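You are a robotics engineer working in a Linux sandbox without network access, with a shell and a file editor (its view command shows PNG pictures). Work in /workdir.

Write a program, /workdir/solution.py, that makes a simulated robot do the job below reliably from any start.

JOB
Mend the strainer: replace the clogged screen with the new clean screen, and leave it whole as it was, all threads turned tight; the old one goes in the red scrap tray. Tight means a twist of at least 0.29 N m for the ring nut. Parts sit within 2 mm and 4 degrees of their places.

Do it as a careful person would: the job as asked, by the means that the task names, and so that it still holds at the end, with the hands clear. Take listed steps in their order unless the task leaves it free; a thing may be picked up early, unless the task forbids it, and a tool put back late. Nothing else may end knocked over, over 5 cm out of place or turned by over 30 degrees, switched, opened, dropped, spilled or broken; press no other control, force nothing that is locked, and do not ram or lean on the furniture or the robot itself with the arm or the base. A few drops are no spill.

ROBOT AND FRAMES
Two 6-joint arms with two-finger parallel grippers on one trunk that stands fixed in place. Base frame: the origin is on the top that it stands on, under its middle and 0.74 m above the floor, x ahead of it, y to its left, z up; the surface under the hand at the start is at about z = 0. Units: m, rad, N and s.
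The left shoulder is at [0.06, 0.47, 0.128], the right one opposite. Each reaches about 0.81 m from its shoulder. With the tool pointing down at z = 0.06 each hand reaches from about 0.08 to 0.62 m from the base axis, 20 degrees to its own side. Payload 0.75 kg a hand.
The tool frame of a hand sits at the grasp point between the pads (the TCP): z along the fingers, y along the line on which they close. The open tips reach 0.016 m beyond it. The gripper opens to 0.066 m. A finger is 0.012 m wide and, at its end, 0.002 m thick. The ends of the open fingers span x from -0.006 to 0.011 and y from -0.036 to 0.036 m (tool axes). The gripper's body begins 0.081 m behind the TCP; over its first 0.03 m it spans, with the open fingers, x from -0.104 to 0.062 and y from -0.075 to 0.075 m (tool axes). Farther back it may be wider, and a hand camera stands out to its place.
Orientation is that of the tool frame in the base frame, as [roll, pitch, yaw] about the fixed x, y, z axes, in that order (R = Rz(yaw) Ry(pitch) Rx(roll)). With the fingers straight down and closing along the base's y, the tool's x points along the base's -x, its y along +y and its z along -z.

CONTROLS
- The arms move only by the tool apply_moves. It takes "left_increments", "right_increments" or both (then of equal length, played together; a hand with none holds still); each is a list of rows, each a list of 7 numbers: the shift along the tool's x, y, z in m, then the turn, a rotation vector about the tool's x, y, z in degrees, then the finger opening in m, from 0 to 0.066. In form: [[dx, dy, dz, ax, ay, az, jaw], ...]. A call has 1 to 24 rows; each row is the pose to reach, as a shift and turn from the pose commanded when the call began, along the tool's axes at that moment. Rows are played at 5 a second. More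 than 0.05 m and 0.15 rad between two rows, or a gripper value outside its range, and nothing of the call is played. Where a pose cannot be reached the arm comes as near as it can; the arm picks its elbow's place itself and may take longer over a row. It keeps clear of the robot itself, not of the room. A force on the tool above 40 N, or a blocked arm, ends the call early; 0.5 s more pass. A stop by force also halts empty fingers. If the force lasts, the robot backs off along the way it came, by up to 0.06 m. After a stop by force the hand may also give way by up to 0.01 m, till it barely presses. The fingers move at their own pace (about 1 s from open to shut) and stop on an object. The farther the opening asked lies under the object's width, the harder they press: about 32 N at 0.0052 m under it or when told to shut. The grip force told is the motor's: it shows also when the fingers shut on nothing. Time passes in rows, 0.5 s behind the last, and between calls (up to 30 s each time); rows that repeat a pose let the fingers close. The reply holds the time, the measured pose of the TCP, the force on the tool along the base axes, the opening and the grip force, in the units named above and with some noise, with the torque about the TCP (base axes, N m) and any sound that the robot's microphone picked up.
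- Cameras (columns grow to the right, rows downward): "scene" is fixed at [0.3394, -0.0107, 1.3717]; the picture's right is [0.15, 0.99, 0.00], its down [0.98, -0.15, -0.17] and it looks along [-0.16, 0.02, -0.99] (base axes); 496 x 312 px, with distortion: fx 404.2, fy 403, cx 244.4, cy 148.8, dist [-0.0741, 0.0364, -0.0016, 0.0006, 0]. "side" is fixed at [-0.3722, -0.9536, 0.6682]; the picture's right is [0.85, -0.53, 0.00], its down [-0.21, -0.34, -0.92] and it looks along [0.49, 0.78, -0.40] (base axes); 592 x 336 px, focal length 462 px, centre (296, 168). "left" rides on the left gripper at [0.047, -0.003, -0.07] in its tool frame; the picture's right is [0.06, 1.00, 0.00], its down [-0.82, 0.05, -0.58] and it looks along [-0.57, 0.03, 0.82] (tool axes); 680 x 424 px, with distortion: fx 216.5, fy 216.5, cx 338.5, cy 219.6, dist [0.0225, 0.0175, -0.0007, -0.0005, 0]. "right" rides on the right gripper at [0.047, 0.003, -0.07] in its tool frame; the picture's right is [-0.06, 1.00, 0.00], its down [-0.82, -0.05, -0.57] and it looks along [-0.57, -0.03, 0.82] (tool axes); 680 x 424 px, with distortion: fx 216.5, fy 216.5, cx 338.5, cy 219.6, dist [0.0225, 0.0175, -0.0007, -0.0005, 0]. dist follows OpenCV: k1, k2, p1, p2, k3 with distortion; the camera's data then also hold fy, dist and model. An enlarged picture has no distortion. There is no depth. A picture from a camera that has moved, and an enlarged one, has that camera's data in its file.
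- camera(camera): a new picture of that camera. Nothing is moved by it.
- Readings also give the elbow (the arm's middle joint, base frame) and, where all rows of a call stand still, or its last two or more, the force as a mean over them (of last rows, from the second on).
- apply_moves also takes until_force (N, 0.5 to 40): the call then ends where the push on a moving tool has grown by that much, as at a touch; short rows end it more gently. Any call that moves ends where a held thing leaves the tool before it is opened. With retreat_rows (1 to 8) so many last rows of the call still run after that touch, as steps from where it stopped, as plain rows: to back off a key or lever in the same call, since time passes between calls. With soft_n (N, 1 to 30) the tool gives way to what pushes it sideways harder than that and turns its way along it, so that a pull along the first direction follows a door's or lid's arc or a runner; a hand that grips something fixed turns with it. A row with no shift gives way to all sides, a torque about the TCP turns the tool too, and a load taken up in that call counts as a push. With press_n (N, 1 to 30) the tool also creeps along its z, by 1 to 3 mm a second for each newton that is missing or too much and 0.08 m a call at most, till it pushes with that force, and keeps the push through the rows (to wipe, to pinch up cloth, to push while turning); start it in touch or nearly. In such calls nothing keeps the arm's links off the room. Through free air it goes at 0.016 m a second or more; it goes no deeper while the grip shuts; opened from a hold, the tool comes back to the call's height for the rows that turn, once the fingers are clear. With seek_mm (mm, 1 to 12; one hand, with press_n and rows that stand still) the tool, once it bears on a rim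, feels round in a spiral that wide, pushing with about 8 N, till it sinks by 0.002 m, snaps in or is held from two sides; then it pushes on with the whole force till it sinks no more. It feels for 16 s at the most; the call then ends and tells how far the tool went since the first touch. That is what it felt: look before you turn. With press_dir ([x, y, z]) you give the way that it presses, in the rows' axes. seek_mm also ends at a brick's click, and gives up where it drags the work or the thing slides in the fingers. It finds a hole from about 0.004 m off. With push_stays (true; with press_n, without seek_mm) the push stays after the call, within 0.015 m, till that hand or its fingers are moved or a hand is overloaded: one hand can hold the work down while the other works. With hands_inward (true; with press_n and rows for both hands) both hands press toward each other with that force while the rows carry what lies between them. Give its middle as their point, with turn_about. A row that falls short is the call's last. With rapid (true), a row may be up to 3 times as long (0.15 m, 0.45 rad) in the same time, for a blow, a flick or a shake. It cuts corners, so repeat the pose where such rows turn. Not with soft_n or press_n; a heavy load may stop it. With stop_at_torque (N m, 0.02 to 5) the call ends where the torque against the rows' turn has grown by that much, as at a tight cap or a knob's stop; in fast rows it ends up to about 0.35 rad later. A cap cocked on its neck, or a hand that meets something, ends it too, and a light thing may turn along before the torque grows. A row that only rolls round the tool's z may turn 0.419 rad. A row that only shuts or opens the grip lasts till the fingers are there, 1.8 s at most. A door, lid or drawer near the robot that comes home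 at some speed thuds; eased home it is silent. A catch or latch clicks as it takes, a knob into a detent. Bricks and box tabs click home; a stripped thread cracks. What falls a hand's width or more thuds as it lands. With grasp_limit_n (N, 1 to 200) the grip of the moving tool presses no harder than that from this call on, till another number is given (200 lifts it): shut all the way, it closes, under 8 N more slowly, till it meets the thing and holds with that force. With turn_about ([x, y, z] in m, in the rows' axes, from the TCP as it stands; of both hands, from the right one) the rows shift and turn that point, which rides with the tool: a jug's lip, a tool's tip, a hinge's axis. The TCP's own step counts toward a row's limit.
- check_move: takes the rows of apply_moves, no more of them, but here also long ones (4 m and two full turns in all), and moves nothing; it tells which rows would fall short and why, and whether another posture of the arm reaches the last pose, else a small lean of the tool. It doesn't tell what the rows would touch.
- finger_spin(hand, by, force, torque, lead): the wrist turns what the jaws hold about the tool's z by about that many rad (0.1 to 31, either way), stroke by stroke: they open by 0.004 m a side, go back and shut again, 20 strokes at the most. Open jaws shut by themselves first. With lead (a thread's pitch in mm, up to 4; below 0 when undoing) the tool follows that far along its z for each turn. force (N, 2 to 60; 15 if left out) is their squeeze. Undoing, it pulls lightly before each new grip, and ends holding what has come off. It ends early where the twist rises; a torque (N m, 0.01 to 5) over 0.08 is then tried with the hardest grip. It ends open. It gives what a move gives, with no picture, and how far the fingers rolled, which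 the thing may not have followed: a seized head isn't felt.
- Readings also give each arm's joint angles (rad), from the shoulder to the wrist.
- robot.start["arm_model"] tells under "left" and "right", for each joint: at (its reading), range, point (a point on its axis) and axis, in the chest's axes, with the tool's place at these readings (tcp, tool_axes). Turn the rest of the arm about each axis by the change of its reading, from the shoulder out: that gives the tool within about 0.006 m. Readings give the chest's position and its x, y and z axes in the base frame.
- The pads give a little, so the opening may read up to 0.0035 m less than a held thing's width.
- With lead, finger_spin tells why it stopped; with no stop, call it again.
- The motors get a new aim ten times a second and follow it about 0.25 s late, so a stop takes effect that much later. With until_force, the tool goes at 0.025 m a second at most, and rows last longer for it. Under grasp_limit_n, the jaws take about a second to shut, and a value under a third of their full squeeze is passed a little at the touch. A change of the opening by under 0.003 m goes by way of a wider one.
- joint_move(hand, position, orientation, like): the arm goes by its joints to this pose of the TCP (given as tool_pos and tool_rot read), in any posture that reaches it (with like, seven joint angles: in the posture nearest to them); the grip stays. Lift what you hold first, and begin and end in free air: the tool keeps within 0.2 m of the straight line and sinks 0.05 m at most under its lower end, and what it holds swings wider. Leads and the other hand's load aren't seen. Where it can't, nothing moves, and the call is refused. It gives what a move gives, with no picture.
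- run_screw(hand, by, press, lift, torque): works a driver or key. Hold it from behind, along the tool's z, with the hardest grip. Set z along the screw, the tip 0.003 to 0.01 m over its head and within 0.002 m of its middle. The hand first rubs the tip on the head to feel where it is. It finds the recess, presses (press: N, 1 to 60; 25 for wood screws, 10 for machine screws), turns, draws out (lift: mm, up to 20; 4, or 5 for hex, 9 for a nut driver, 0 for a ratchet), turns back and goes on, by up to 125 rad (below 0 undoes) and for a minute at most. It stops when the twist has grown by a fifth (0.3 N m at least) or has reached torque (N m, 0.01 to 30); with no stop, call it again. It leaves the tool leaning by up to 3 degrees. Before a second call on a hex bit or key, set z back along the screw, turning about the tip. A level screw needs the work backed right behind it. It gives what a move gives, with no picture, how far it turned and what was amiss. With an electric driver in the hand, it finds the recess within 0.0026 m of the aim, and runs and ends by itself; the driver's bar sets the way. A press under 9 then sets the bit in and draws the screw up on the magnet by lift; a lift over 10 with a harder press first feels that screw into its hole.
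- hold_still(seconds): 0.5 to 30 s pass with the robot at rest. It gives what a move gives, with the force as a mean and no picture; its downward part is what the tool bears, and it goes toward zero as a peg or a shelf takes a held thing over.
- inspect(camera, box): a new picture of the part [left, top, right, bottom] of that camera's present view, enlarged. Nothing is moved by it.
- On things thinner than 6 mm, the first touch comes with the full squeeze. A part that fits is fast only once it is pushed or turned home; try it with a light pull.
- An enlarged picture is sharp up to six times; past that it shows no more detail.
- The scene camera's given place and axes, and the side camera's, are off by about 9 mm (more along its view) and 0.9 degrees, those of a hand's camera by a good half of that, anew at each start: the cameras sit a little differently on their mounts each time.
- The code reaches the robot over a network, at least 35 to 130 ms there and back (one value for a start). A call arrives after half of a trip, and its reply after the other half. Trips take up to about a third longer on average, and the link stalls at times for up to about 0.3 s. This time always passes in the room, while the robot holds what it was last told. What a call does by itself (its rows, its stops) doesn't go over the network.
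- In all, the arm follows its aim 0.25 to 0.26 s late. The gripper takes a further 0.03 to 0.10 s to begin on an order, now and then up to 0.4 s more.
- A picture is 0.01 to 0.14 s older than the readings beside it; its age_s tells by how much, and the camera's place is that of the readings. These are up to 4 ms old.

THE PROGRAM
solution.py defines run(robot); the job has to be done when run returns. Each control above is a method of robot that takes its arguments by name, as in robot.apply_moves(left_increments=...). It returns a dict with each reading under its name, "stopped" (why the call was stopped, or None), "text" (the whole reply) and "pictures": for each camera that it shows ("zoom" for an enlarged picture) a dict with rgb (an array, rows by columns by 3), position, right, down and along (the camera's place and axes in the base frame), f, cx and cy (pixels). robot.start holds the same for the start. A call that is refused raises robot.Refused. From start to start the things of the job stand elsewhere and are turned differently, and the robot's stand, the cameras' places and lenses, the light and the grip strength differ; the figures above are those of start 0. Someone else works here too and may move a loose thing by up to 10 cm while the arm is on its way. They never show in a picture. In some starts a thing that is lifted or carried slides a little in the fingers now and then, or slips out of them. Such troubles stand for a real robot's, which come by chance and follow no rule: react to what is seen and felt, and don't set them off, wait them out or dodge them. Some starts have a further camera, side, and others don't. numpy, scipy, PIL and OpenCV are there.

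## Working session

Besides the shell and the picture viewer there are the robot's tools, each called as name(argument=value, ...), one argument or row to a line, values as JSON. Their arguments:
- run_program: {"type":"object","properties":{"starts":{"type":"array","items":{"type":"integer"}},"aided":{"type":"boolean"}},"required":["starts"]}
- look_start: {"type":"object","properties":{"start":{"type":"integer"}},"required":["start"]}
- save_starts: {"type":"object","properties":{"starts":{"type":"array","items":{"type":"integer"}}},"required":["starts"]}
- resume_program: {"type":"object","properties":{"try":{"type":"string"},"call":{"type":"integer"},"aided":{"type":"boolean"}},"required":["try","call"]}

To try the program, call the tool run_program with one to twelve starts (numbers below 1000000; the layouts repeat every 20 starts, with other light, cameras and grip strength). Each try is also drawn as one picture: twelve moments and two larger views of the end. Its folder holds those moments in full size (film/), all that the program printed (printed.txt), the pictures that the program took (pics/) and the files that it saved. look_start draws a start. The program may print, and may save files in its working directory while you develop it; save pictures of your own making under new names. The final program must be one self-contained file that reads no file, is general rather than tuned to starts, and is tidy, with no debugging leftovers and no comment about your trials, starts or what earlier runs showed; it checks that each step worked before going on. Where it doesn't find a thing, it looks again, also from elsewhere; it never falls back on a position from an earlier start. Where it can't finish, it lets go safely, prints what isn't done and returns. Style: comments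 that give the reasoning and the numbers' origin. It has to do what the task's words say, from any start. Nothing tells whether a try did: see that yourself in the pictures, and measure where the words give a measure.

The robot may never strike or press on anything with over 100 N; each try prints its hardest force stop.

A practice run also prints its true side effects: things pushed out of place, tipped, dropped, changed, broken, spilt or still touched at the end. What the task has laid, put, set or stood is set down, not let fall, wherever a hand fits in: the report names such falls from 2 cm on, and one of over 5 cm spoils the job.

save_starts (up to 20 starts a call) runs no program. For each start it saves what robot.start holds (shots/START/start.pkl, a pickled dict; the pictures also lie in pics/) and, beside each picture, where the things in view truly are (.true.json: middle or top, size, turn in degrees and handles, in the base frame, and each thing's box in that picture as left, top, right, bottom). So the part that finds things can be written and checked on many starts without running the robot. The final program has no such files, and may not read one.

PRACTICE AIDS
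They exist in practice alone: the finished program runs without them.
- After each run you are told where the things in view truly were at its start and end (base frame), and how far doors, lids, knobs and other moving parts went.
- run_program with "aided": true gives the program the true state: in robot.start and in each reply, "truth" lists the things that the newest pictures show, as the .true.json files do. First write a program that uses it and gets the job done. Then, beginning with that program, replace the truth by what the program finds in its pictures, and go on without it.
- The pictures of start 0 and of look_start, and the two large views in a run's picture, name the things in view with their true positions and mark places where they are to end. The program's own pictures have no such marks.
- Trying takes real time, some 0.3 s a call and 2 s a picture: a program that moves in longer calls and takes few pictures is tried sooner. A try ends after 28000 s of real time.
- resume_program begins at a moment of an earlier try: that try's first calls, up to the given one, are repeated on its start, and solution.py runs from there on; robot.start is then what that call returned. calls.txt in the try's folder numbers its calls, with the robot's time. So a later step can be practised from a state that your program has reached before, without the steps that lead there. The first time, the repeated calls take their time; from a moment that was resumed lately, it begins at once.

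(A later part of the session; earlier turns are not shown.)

```bash
cd /workdir; grep -v settle runs/013_start2/trace.txt | cut -c1-170 | sed -n 20,200p
```

```text
56 #41 [14] recog clean s (array([120.8,  32.6,  28.1]), 0) bad 0.15 true [103.  44.  28.] 0
56 #41 == take_cover_off
56 #41 == unscrew
56 #41 range [-145.7    4.3]
66 #42 travel left [197.7  77.2 135. ] yaw -146 pitch 0 miss [-0.4 -0.6  5.3]
67 #44    sight 7 [-1.5  0.5 -0.1] [-0.1  0.1 -0.1]
67 #44 [15] track bowl wi d [-0.3  0.1  0.8] [0.3 0.6 0. ] at [197.5  77.3  46.8] bad 0.11 true [200.  80.  46.] 0
72 #48    sight 5 [-0.3 -0.6  0.1] [-0.  -0.  -0.1]
72 #48 [16] track bowl wi d [-0.3  0.  -0.6] [ 0.2  0.5 -0.1] at [197.4  77.2  45.4] bad 0.11 true [200.  80.  46.] 0
85 #57 jaw left [198.3  76.2  54.4] yaw -146 pitch 0 w 57.1 28.7
94 #61 jaw left [199.5  76.9  55.8] yaw 4 pitch 0 w 66.0 0.1
94 #62    sight 4 [ 1.  -0.3  0.2] [ 0.3 -0.1 -0. ]
94 #62 [17] track bowl wi d [ 0.1  0.2 -0.6] [ 0.1 -0.2 -0. ] at [197.8  77.4  46.7] bad 0.10 true [200.  80.  47.] 0
105 #66 jaw left [197.6  76.9  56.8] yaw -146 pitch 0 w 58.2 28.4
114 #70 jaw left [198.9  77.2  58.1] yaw 4 pitch 0 w 65.8 0.0
114 #71    sight 4 [-0.  -0.1 -0. ] [-0. -0.  0.]
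114 #71 [18] track bowl wi d [ 0.1  0.2 -0.6] [ 0.1 -0.1 -0. ] at [197.8  77.4  47.9] bad 0.15 true [200.  80.  48.] 0
125 #75 jaw left [197.3  76.8  57.4] yaw -146 pitch 0 w 58.1 28.6
134 #79 jaw left [199.2  77.3  58.9] yaw 5 pitch 0 w 66.0 0.1
134 #80    sight 4 [ 0.2  0.2 -0.1] [ 0. -0.  0.]
134 #80 [19] track bowl wi d [ 0.   0.2 -0.1] [ 0.2 -0.1 -0. ] at [197.7  77.4  49.6] bad 0.12 true [200.  80.  50.] 0
145 #84 jaw left [197.9  77.3  58.4] yaw -146 pitch 0 w 57.1 29.2
154 #88 jaw left [197.5  77.5  59.6] yaw 4 pitch 0 w 66.0 0.0
154 #89    sight 4 [-0.1 -0.2 -0.1] [ 0.  0. -0.]
154 #89 [20] track bowl wi d [ 0.1  0.1 -0.6] [ 0.2 -0.1  0. ] at [197.8  77.3  50.4] bad 0.14 true [200.  80.  51.] 0
167 #95 jaw left [197.7  76.9  60.9] yaw -146 pitch 0 w 58.3 28.6
177 #99 jaw left [199.3  77.5  62.3] yaw 4 pitch 0 w 66.2 0.0
177 #100    sight 4 [0.2 0.1 0.1] [-0.  0.  0.]
177 #100 [21] track bowl wi d [ 0.   0.2 -0.3] [ 0.3 -0.1  0. ] at [197.8  77.4  52. ] bad 0.12 true [200.  80.  52.] 0
186 #103 jaw left [197.5  77.3  60.6] yaw -146 pitch 0 w 57.9 29.0
196 #107 jaw left [198.7  77.2  62.2] yaw 4 pitch 0 w 65.9 0.0
196 #108    sight 4 [-0.2 -0.1  0.1] [ 0. -0.  0.]
196 #108 [22] track bowl wi d [ 0.   0.2 -0.3] [ 0.2 -0.1 -0. ] at [197.8  77.4  53.2] bad 0.11 true [200.  80.  53.] 0
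205 #111 jaw left [197.4  77.2  62.1] yaw -146 pitch 0 w 57.0 29.0
214 #115 jaw left [198.9  77.7  63.4] yaw 4 pitch 0 w 66.1 0.2
214 #116    sight 4 [ 0.1  0.1 -0.1] [-0.  0. -0.]
214 #116 [23] track bowl wi d [ 0.   0.2 -0.4] [ 0.1 -0.2 -0.1] at [197.7  77.4  54.4] bad 0.10 true [200.  80.  55.] 0
226 #120 jaw left [198.1  77.3  63.7] yaw -146 pitch 0 w 58.1 28.6
235 #124 jaw left [198.5  76.7  65.3] yaw 4 pitch 0 w 65.9 0.1
235 #125    sight 4 [0.2 0.  0.1] [-0. -0. -0.]
235 #125 [24] track bowl wi d [ 0.2 -0.2 -0.5] [ 0.3 -0.1  0. ] at [197.9  77.   54.5] bad 0.10 true [200.  80.  55.] 0
247 #130 jaw left [198.1  77.1  63.3] yaw -146 pitch 0 w 57.8 28.4
256 #134 jaw left [198.3  77.1  64.2] yaw 4 pitch 0 w 66.1 0.0
256 #135    sight 4 [-0.2  0.  -0.1] [ 0. -0.  0.]
256 #135 [25] track bowl wi d [ 0.2 -0.1 -0.6] [ 0.1 -0.1 -0. ] at [197.9  77.1  54.4] bad 0.15 true [200.  80.  55.] 0
258 #136 == pick
266 #138 travel left [197.7  77.2 148. ] yaw -165 pitch 0 miss [ 1.7 -0.2 -1.6]
266 #139    sight 8 [-0.6  0.6  0.1] [-0.3  0.2  0.1]
266 #139 [26] track bowl wi d [-0.1 -0.4  1.1] [0.1 0.4 0. ] at [197.6  76.8  56.1] bad 0.10 true [200.  80.  55.] 0
269 #142    sight 7 [-0.4 -0.  -0.2] [-0.1  0.  -0. ]
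269 #142 [27] track bowl wi d [-0.2  0.  -1.7] [0.1 0.4 0. ] at [197.4  76.8  54.5] bad 0.09 true [200.  80.  55.] 0
271 #144    sight 7 [ 0.2 -0.1 -0. ] [-0.  0. -0.]
271 #144 [28] track bowl wi d [-0.  -0.  -0.2] [0.1 0.4 0. ] at [197.4  76.8  54.3] bad 0.08 true [200.  80.  55.] 0
278 #149 jaw left [197.5  77.5  88.5] yaw -165 pitch 0 w 42.3 29.4
282 #151 [29] track bowl wi d [1.8 1.1 0.1] [-0.5 -3.7 -0. ] at [ 1.5  1.7 42.6] bad 0.05 true [200.  80. 114.] 1
282 #151 == put
287 #152 travel left [ 63.5 168.5  71.4] yaw 180 pitch 4 miss [-2.3  0.3 -0.2]
288 #154 [30] track bowl wi d [-0.3  0.  -0.4] [-0.2 -1.6  0. ] at [ 1.2  1.7 42.2] bad 0.01 true [ 69. 169.  29.] 4
296 #157 jaw left [ 65.6 167.2  47.2] yaw 180 pitch 6 w 66.2 0.0
297 #158 == scrap_clogged
297 #158 == pick
309 #160 travel left [200. 300. 300.] yaw -0 pitch 0 miss [-0.8 -1.1  0.3]
314 #161 travel right [197.7  77.2 132. ] yaw 15 pitch 10 miss [-0.9  1.1 11.5]
314 #162    sight 8 [-1.8  2.5 -0.8] [ 0.2 -0.   0. ]
314 #162 [31] track clogged d [ 1.3  0.7 -1.8] [ 1.2 -1.9  0. ] at [199.   77.9  64.2] bad 0.10 true [200.  80.  66.] 0
316 #165    sight 7 [-0.4 -0.9  0.6] [-0.2  0.  -0.1]
316 #165 [32] track clogged d [-0.  -0.7  0.5] [-1.3 -0.7 -0.1] at [198.9  77.3  64.6] bad 0.12 true [200.  80.  66.] 0
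321 #169    sight 7 [ 0.1 -0.1  0. ] [ 0. -0.  0.]
321 #169 [33] track clogged d [0.3 0.2 0.1] [-0.1  0.   0. ] at [199.2  77.4  64.7] bad 0.15 true [200.  80.  66.] 0
324 #171 jaw right [199.2  77.9  71. ] yaw 15 pitch 10 w 30.1 28.5
327 #172 == put
336 #174 travel right [ 377.3 -222.3   88.3] yaw 91 pitch 8 miss [ 0.3 -0.7  0.4]
336 #175 [34] track clogged d [ 0.8  0.3 -0.6] [-1.2  2.   0.1] at [ 1.9 -0.1  5.6] bad 0.00 true [ 379. -221.   84.] 2
347 #179 jaw right [ 375.5 -219.1   39.2] yaw 91 pitch 9 w 66.0 0.0
348 #180 == seat_clean
348 #180 == find
348 #181 [35] cand clean s [[115.0, 36.0]] true [103.  44.  28.] 0
348 #182 [36] recog clean s (array([120.8,  32.7,  28.1]), 0) bad 0.14 true [103.  44.  28.] 0
348 #182 == pick
355 #183 travel right [ 200. -300.  300.] yaw -0 pitch 0 miss [ 2.9  1.8 -1.6]
359 #184 travel left [120.8  32.7  94.1] yaw 15 pitch 0 miss [-0.6 -2.   8.1]
359 #185 [37] recog clean s (array([102.3,  41.2,  27.8]), 1) bad 0.39 true [103.  44.  28.] 0
362 #187 [38] recog clean s (array([101.7,  41.2,  27.9]), 1) bad 0.12 true [103.  44.  28.] 0
366 #190 [39] recog clean s (array([101.5,  40.7,  27.8]), 1) bad 0.05 true [103.  44.  28.] 0
370 #191 jaw left [102.1  40.7  34. ] yaw 15 pitch 0 w 30.8 29.4
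372 #193 [40] track clean s d [-0.9 -0.1  1.1] [ 0.4  1.2 -0. ] at [-0.3  0.1  7.3] bad 0.02 true [103.  45.  59.] 0
372 #193 == put
376 #194 travel left [197.3  77.1 103.3] yaw 16 pitch 1 miss [1.3 0.4 0.7]
379 #197    sight 6 [ 1.1 -0.2 -0.1] [ 0.4 -0.1 -0. ]
379 #197 [41] track clean s d [0.3 0.1 0.3] [-0.3  1.3 -0. ] at [-0.   0.1  7.6] bad 0.02 true [197.  81.  98.] 1
380 #199    sight 6 [ 0.2 -0.1  0.1] [0. 0. 0.]
380 #199 [42] track clean s d [-0.1  0.   0.1] [ 0.1  0.4 -0. ] at [-0.1  0.1  7.7] bad 0.03 true [199.  80.  98.] 2
382 #201    sight 6 [-0.3 -0.1  0.1] [ 0. -0.  0.]
382 #201 [43] track clean s d [ 0.3 -0.1 -0.3] [ 0.1 -0.7  0. ] at [0.2 0.1 7.4] bad 0.03 true [199.  79.  83.] 3
389 #204 jaw left [198.3  77.8  72.5] yaw 16 pitch 2 w 66.0 0.0
392 #206    sight 8 [ 0.4  0.5 -0. ] [-0.   0.   0.1]
392 #206 [44] track clean s d [ 0.1  0.3 -0.2] [ 0.1 -0.4 -0. ] at [197.8  77.5  65.8] bad 0.02 true [200.  80.  66.] 0
392 #206 == put_cover_on
392 #206 == pick
395 #207 travel left [ 67.7 167.2 106. ] yaw -0 pitch 0 miss [-0.4  0.8 -1.2]
395 #208 [45] recog bowl wi (array([ 67.6, 167.9,   9.8]), 1) bad 0.04 true [ 69. 170.   9.] 0
400 #212 [46] recog bowl wi (array([ 67.1, 167.9,   9.5]), 1) bad 0.04 true [ 69. 170.   9.] 0
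406 #217 [47] recog bowl wi (array([ 66.6, 167.4,   9.1]), 1) bad 0.05 true [ 69. 170.   9.] 0
408 #218 jaw left [ 68.5 167.5  46.6] yaw 0 pitch 0 w 41.9 29.2
410 #220 [48] track bowl wi d [-0.9  0.3  0.4] [-0.7 -4.1  0.1] at [ 1.2  0.2 43. ] bad 0.02 true [ 69. 169.  33.] 0
410 #220 == put
419 #222 travel left [193.8  75.8 156.8] yaw -165 pitch 4 miss [ 0.3 -0.2  4. ]
421 #224    sight 6 [-1.  -0.1  0.1] [-0.3  0.  -0. ]
421 #224 [49] track bowl wi d [-0.3 -0.2  0.5] [ 0.4 -0.2 -0.1] at [ 0.9  0.  43.4] bad 0.04 true [199.  80. 114.] 4
424 #227    sight 6 [-0.5 -0.   0. ] [-0.1  0.  -0.1]
424 #227 [50] track bowl wi d [ 0.1 -0.  -0. ] [-0.2 -2.1 -0. ] at [ 1.   0.  43.4] bad 0.02 true [199.  81.  65.] 4
427 #230    sight 6 [0.3 0.  0.2] [-0.  0. -0.]
427 #230 [51] track bowl wi d [0.  0.  0.6] [-0.1 -1.2  0.1] at [ 1.  0. 44.] bad 0.02 true [198.  81.  65.] 6
433 #235    sight 6 [-0.  -0.3 -0.1] [-0. -0. -0.]
433 #235 [52] track bowl wi d [ 0.   0.  -0.3] [-0.1  0.1  0. ] at [ 1.1  0.  43.7] bad 0.02 true [198.  81.  66.] 8
438 #240    sight 6 [-0.   0.2 -0.3] [0. 0. 0.]
438 #240 [53] track bowl wi d [0.  0.  0.2] [-0.2 -0.3  0. ] at [ 1.1  0.1 43.9] bad 0.02 true [198.  81.  65.] 7
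444 #243 jaw left [194.   74.5  92. ] yaw -165 pitch 8 w 65.7 0.0
447 #244 == screw_on
447 #244 range [-145.7    4.3]
454 #246 travel left [197.7  77.2 144. ] yaw 4 pitch 0 miss [-0.2  2.2 -3.2]
456 #248    sight 8 [1.4 0.2 0. ] [ 0.4 -0.1  0. ]
456 #248 [54] track bowl wi d [-0.5  0.3  3.3] [-0.1 -0.2 -0. ] at [197.3  77.5  58.3] bad 0.22 true [200.  80.  55.] 0
460 #251    sight 7 [-0.1 -0.3  0.2] [-0.  -0.  -0.1]
460 #251 [55] track bowl wi d [ 0.1  0.1 -0.5] [ 0.2 -0.1  0.1] at [197.8  77.3  54.5] bad 0.19 true [200.  80.  55.] 0
466 #255 jaw left [197.9  77.   64.1] yaw 4 pitch 0 w 58.0 28.9
476 #259 jaw left [197.4  77.2  62.4] yaw -146 pitch 0 w 66.2 0.0
476 #260    sight 5 [-1.7  0.3 -0.2] [-0.2  0.  -0. ]
476 #260 [56] track bowl wi d [-0.3 -0.  -1.9] [-0.1  0.1 -0.1] at [197.4  77.2  53.1] bad 0.07 true [200.  80.  54.] 0
486 #264 jaw left [197.3  76.4  62.5] yaw 4 pitch 0 w 57.9 28.9
499 #268 jaw left [200.8  77.1  61.4] yaw -145 pitch 0 w 65.9 0.1
499 #269    sight 5 [ 0.1 -0.2 -0.3] [ 0.  0. -0.]
499 #269 [57] track bowl wi d [-0.3 -0.1 -1.6] [-0.   0.2 -0.1] at [197.4  77.1  51.5] bad 0.11 true [200.  80.  53.] 0
512 #275 jaw left [197.9  76.6  61. ] yaw 4 pitch 0 w 57.2 28.6
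524 #279 jaw left [200.1  77.4  59.8] yaw -145 pitch 0 w 66.0 0.1
524 #280    sight 5 [ 0.  -0.2  0.2] [-0. -0.  0.]
524 #280 [58] track bowl wi d [-0.4 -0.2 -1.3] [ 0.   0.2 -0.1] at [197.3  77.1  50.2] bad 0.10 true [200.  80.  52.] 0
536 #285 jaw left [197.9  76.6  60.9] yaw 4 pitch 0 w 57.9 29.3
548 #289 jaw left [200.4  77.3  59.6] yaw -146 pitch 0 w 66.2 0.1
548 #290    sight 5 [-0.   0.1 -0. ] [ 0. -0. -0.]
548 #290 [59] track bowl wi d [-0.4 -0.1 -1.3] [ 0.1  0.2 -0.1] at [197.3  77.1  48.9] bad 0.10 true [200.  80.  50.] 0
560 #295 jaw left [198.5  76.9  59.3] yaw 4 pitch 0 w 57.7 29.1
570 #299 jaw left [200.   76.9  57.6] yaw -146 pitch 0 w 66.0 0.1
570 #300    sight 5 [-0.1  0.   0. ] [-0.  0.  0.]
570 #300 [60] track bowl wi d [-0.4 -0.  -1.3] [-0.   0.1 -0.1] at [197.3  77.2  47.6] bad 0.13 true [200.  80.  49.] 0
583 #306 jaw left [196.7  76.5  56.6] yaw 5 pitch 0 w 57.1 29.0
613 #313 jaw left [200.8  78.9  55.4] yaw -145 pitch 0 w 65.9 0.1
613 #314    sight 5 [-0.2 -0.   0.2] [ 0.  0. -0.]
613 #314 [61] track bowl wi d [-0.4 -0.  -1.4] [-0.  0. -0.] at [197.3  77.2  46.3] bad 0.11 true [200.  80.  48.] 0
628 #321 jaw left [198.   76.2  55.3] yaw 4 pitch 0 w 57.7 28.6
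659 #328 jaw left [201.   77.6  54.3] yaw -146 pitch 0 w 66.2 0.0
659 #329    sight 5 [0.2 0.2 0.1] [ 0. -0.  0.]
659 #329 [62] track bowl wi d [-0.4 -0.  -1.3] [0.1 0.1 0. ] at [197.3  77.2  45. ] bad 0.15 true [200.  80.  47.] 0
670 #333 jaw left [198.1  76.7  56.1] yaw 4 pitch 0 w 57.5 29.0
688 #336 STOP stopped in row 8 (left hand): the torque grew by the amount asked; the commanded pose is now the measured one
706 #350 jaw left [199.4  76.   55.3] yaw -74 pitch 0 w 65.9 0.1
706 #351    sight 5 [ 0.4 -0.9 -0.4] [ 0.1 -0.1 -0. ]
706 #351 [63] track bowl wi d [-0.   0.1  0.1] [-0.2 -0.2  0. ] at [197.7  77.3  45.1] bad 0.11 true [200.  80.  46.] 0
712 #353 travel left [200. 300. 300.] yaw -0 pitch 0 miss [ 1.8 -3.4 -4.3]
712 #353 cpu 38.688187046
```

View /workdir/runs/013_start2/film.png

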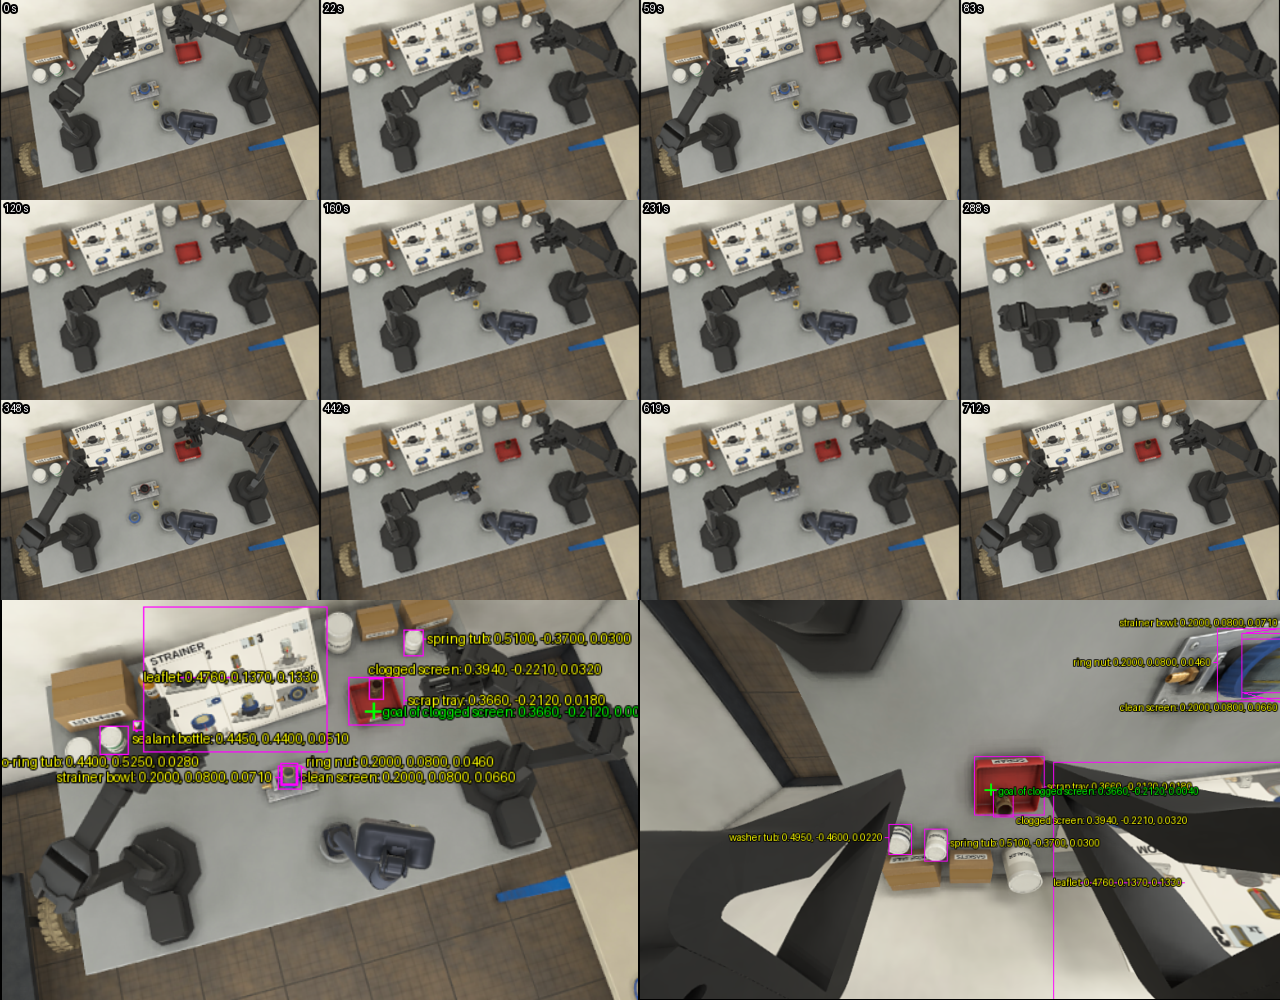

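```bash
cd /workdir; python3 lv.py 013 3 520 29 48 49 53 34 43
```

```text
(no output)
```

View /workdir/v/m.png

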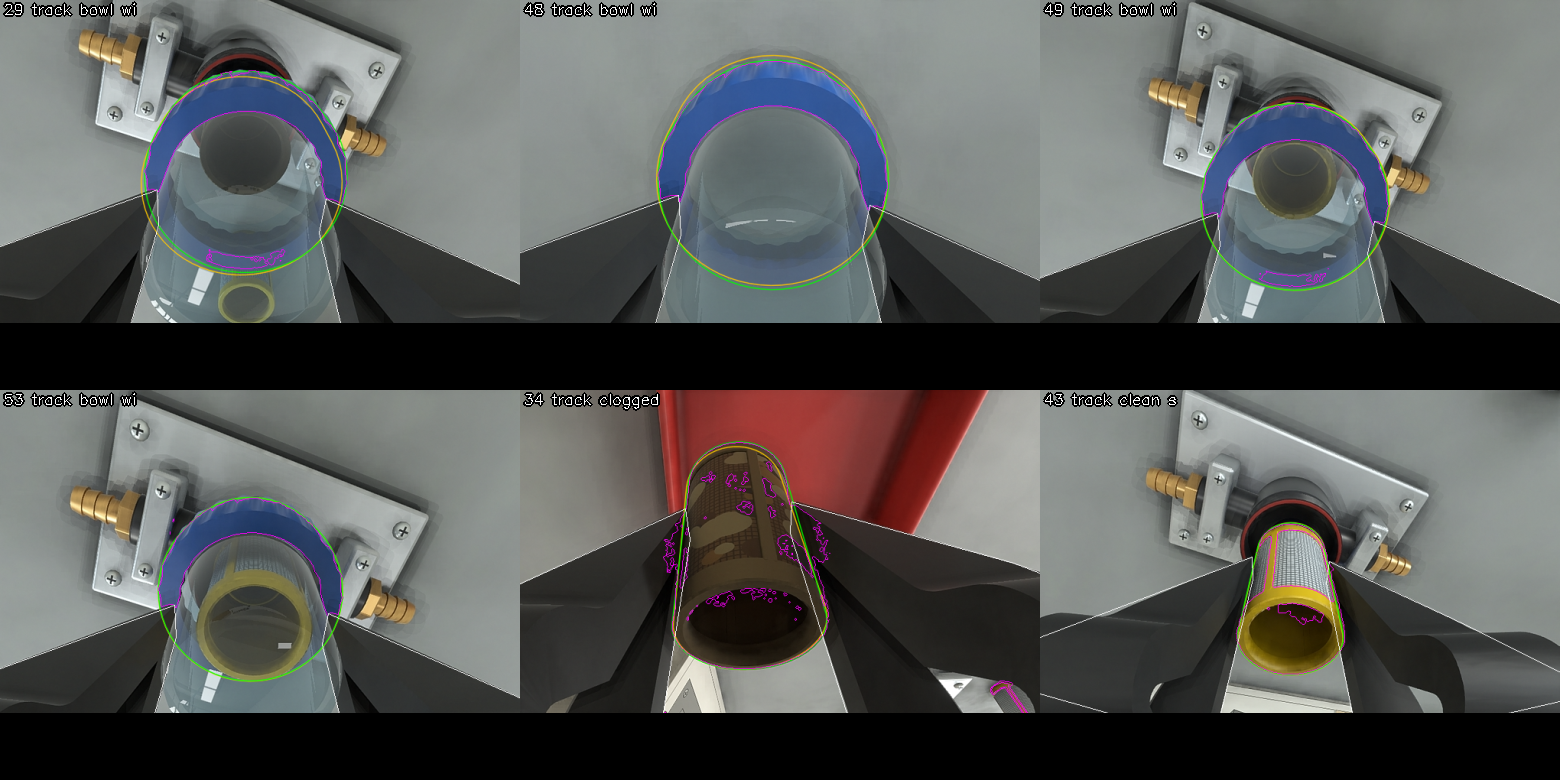

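```bash
cd /workdir; sed -n 334,345p runs/013_start2/calls.txt | cut -c1-150; cat > solution.py <<'EOF'
def run(robot):
    def roll(deg, rows=2):
        robot.apply_moves(left_increments=[[0,0,0,0,0,deg,0.0]]*rows)
        r=robot.hold_still(seconds=0.6)
        s=[l for l in r['text'].split('\n') if 'sound' in l or 'heard' in l]
        return r['left_wrist_torque'][2], r['left_joint angles'][6], s
    def seq(tag,deg,until,n):
        out=[]
        for k in range(n):
            t,q,s=roll(deg); out.append('%.2f@%.1f%s'%(t,(q-q0)*57.3,s or ''))
            if until(t): break
        print(tag,' '.join(out))
    q0=robot.start['left_joint angles'][6]
    seq('tight',0.5,lambda t:t>0.5,20)
    seq('undo',-0.7,lambda t:False,22)
    seq('tight',1.5,lambda t:t>2.0,40)
EOF
```

```text
334 677.7 s apply_moves
335 683.5 s apply_moves
336 687.8 s apply_moves
337 689.0 s apply_moves
338 690.2 s hold_still
339 691.5 s apply_moves
340 692.7 s hold_still
341 693.9 s apply_moves
342 695.2 s hold_still
343 696.4 s apply_moves
344 697.6 s hold_still
345 698.9 s apply_moves
```

resume_program(
  try="013_start2",
  call=336,
)

```text
start 2: the program ran to its end; ended at 851 s after 146 calls; force stops 0; side effects: st nut is still touched; picture: runs/014_start2/film.png
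truly, at the start (base frame, m): clean screen middle [0.103, 0.044, 0.028], turned -46.0 degrees; strainer bowl middle [0.2, 0.08, 0.071], turned -90.0 degrees; ring nut middle [0.2, 0.08, 0.046], turned -90.0 degrees; clogged screen middle [0.2, 0.08, 0.066], turned -90.0 degrees; red scrap tray top [0.35, -0.21, 0.004], turned -93.0 degrees; leaflet middle [0.476, 0.137, 0.133], turned -86.0 degrees; scrap tray middle [0.35, -0.21, 0.018], turned -93.0 degrees; descaler tub middle [0.585, -0.165, 0.048], turned -99.0 degrees; spring tub middle [0.51, -0.37, 0.03], turned -106.0 degrees; sealant bottle middle [0.445, 0.44, 0.051], turned -77.0 degrees; gaskets carton middle [0.605, -0.29, 0.025], turned -93.0 degrees; oil bottle middle [0.57, 0.395, 0.061], turned -79.0 degrees; washer tub middle [0.495, -0.46, 0.022], turned -109.0 degrees
truly, at the end (base frame, m): clean screen middle [0.2, 0.08, 0.066], turned -45.0 degrees; strainer bowl middle [0.2, 0.08, 0.071], turned 87.0 degrees; ring nut middle [0.2, 0.08, 0.046], turned -16.0 degrees; clogged screen middle [0.393, -0.221, 0.032], turned -11.0 degrees; red scrap tray top [0.365, -0.212, 0.004], turned -90.0 degrees; leaflet middle [0.476, 0.137, 0.133], turned -86.0 degrees; scrap tray middle [0.365, -0.212, 0.018], turned -90.0 degrees; spring tub middle [0.51, -0.37, 0.03], turned -106.0 degrees; sealant bottle middle [0.445, 0.44, 0.051], turned -77.0 degrees; washer tub middle [0.495, -0.46, 0.022], turned -109.0 degrees
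tight -0.05@-0.1 0.09@-0.3 0.26@-0.4 0.34@-0.5 0.30@-0.7 0.39@-1.3 0.41@-1.5 0.41@-1.8 0.47@-2.7 0.46@-2.9 0.52@-3.2
undo 0.31@-3.5 0.15@-3.5 0.01@-3.5 -0.23@-3.4 -0.31@-3.2 -0.37@-2.8 -0.38@-1.9 -0.33@-1.3 -0.29@-0.1 -0.31@0.6 -0.27@1.5 -0.19@2.6 -0.18@3.3 -0.20@4.3 -0.15@5.0 -0.11@5.6 -0.12@6.6 -0.12@7.1 -0.09@7.7 -0.11@8.5 -0.07@9.1 -0.06@9.7
tight 0.01@9.1 0.02@7.7 0.01@6.1 0.03@4.4 0.13@3.4 0.21@2.4 0.36@1.3 0.32@-0.5 0.50@-1.5 0.41@-3.1 0.56@-4.2 0.69@-5.2 0.59@-6.7 0.80@-7.4 0.84@-8.9 0.63@-11.1 0.89@-12.0 0.89@-13.6 0.87@-15.4 0.90@-16.5 0.90@-18.2 0.88@-19.5 0.54@-22.0 0.88@-22.4 0.83@-24.0 0.81@-25.9 0.84@-27.2 0.76@-28.6 1.00@-29.4 0.52@-32.9 0.47@-34.5 0.58@-35.6 0.62@-36.8 0.73@-38.0 0.86@-39.2 0.94@-40.1 0.83@-42.3 0.91@-43.4 0.81@-44.9 0.68@-47.4
```

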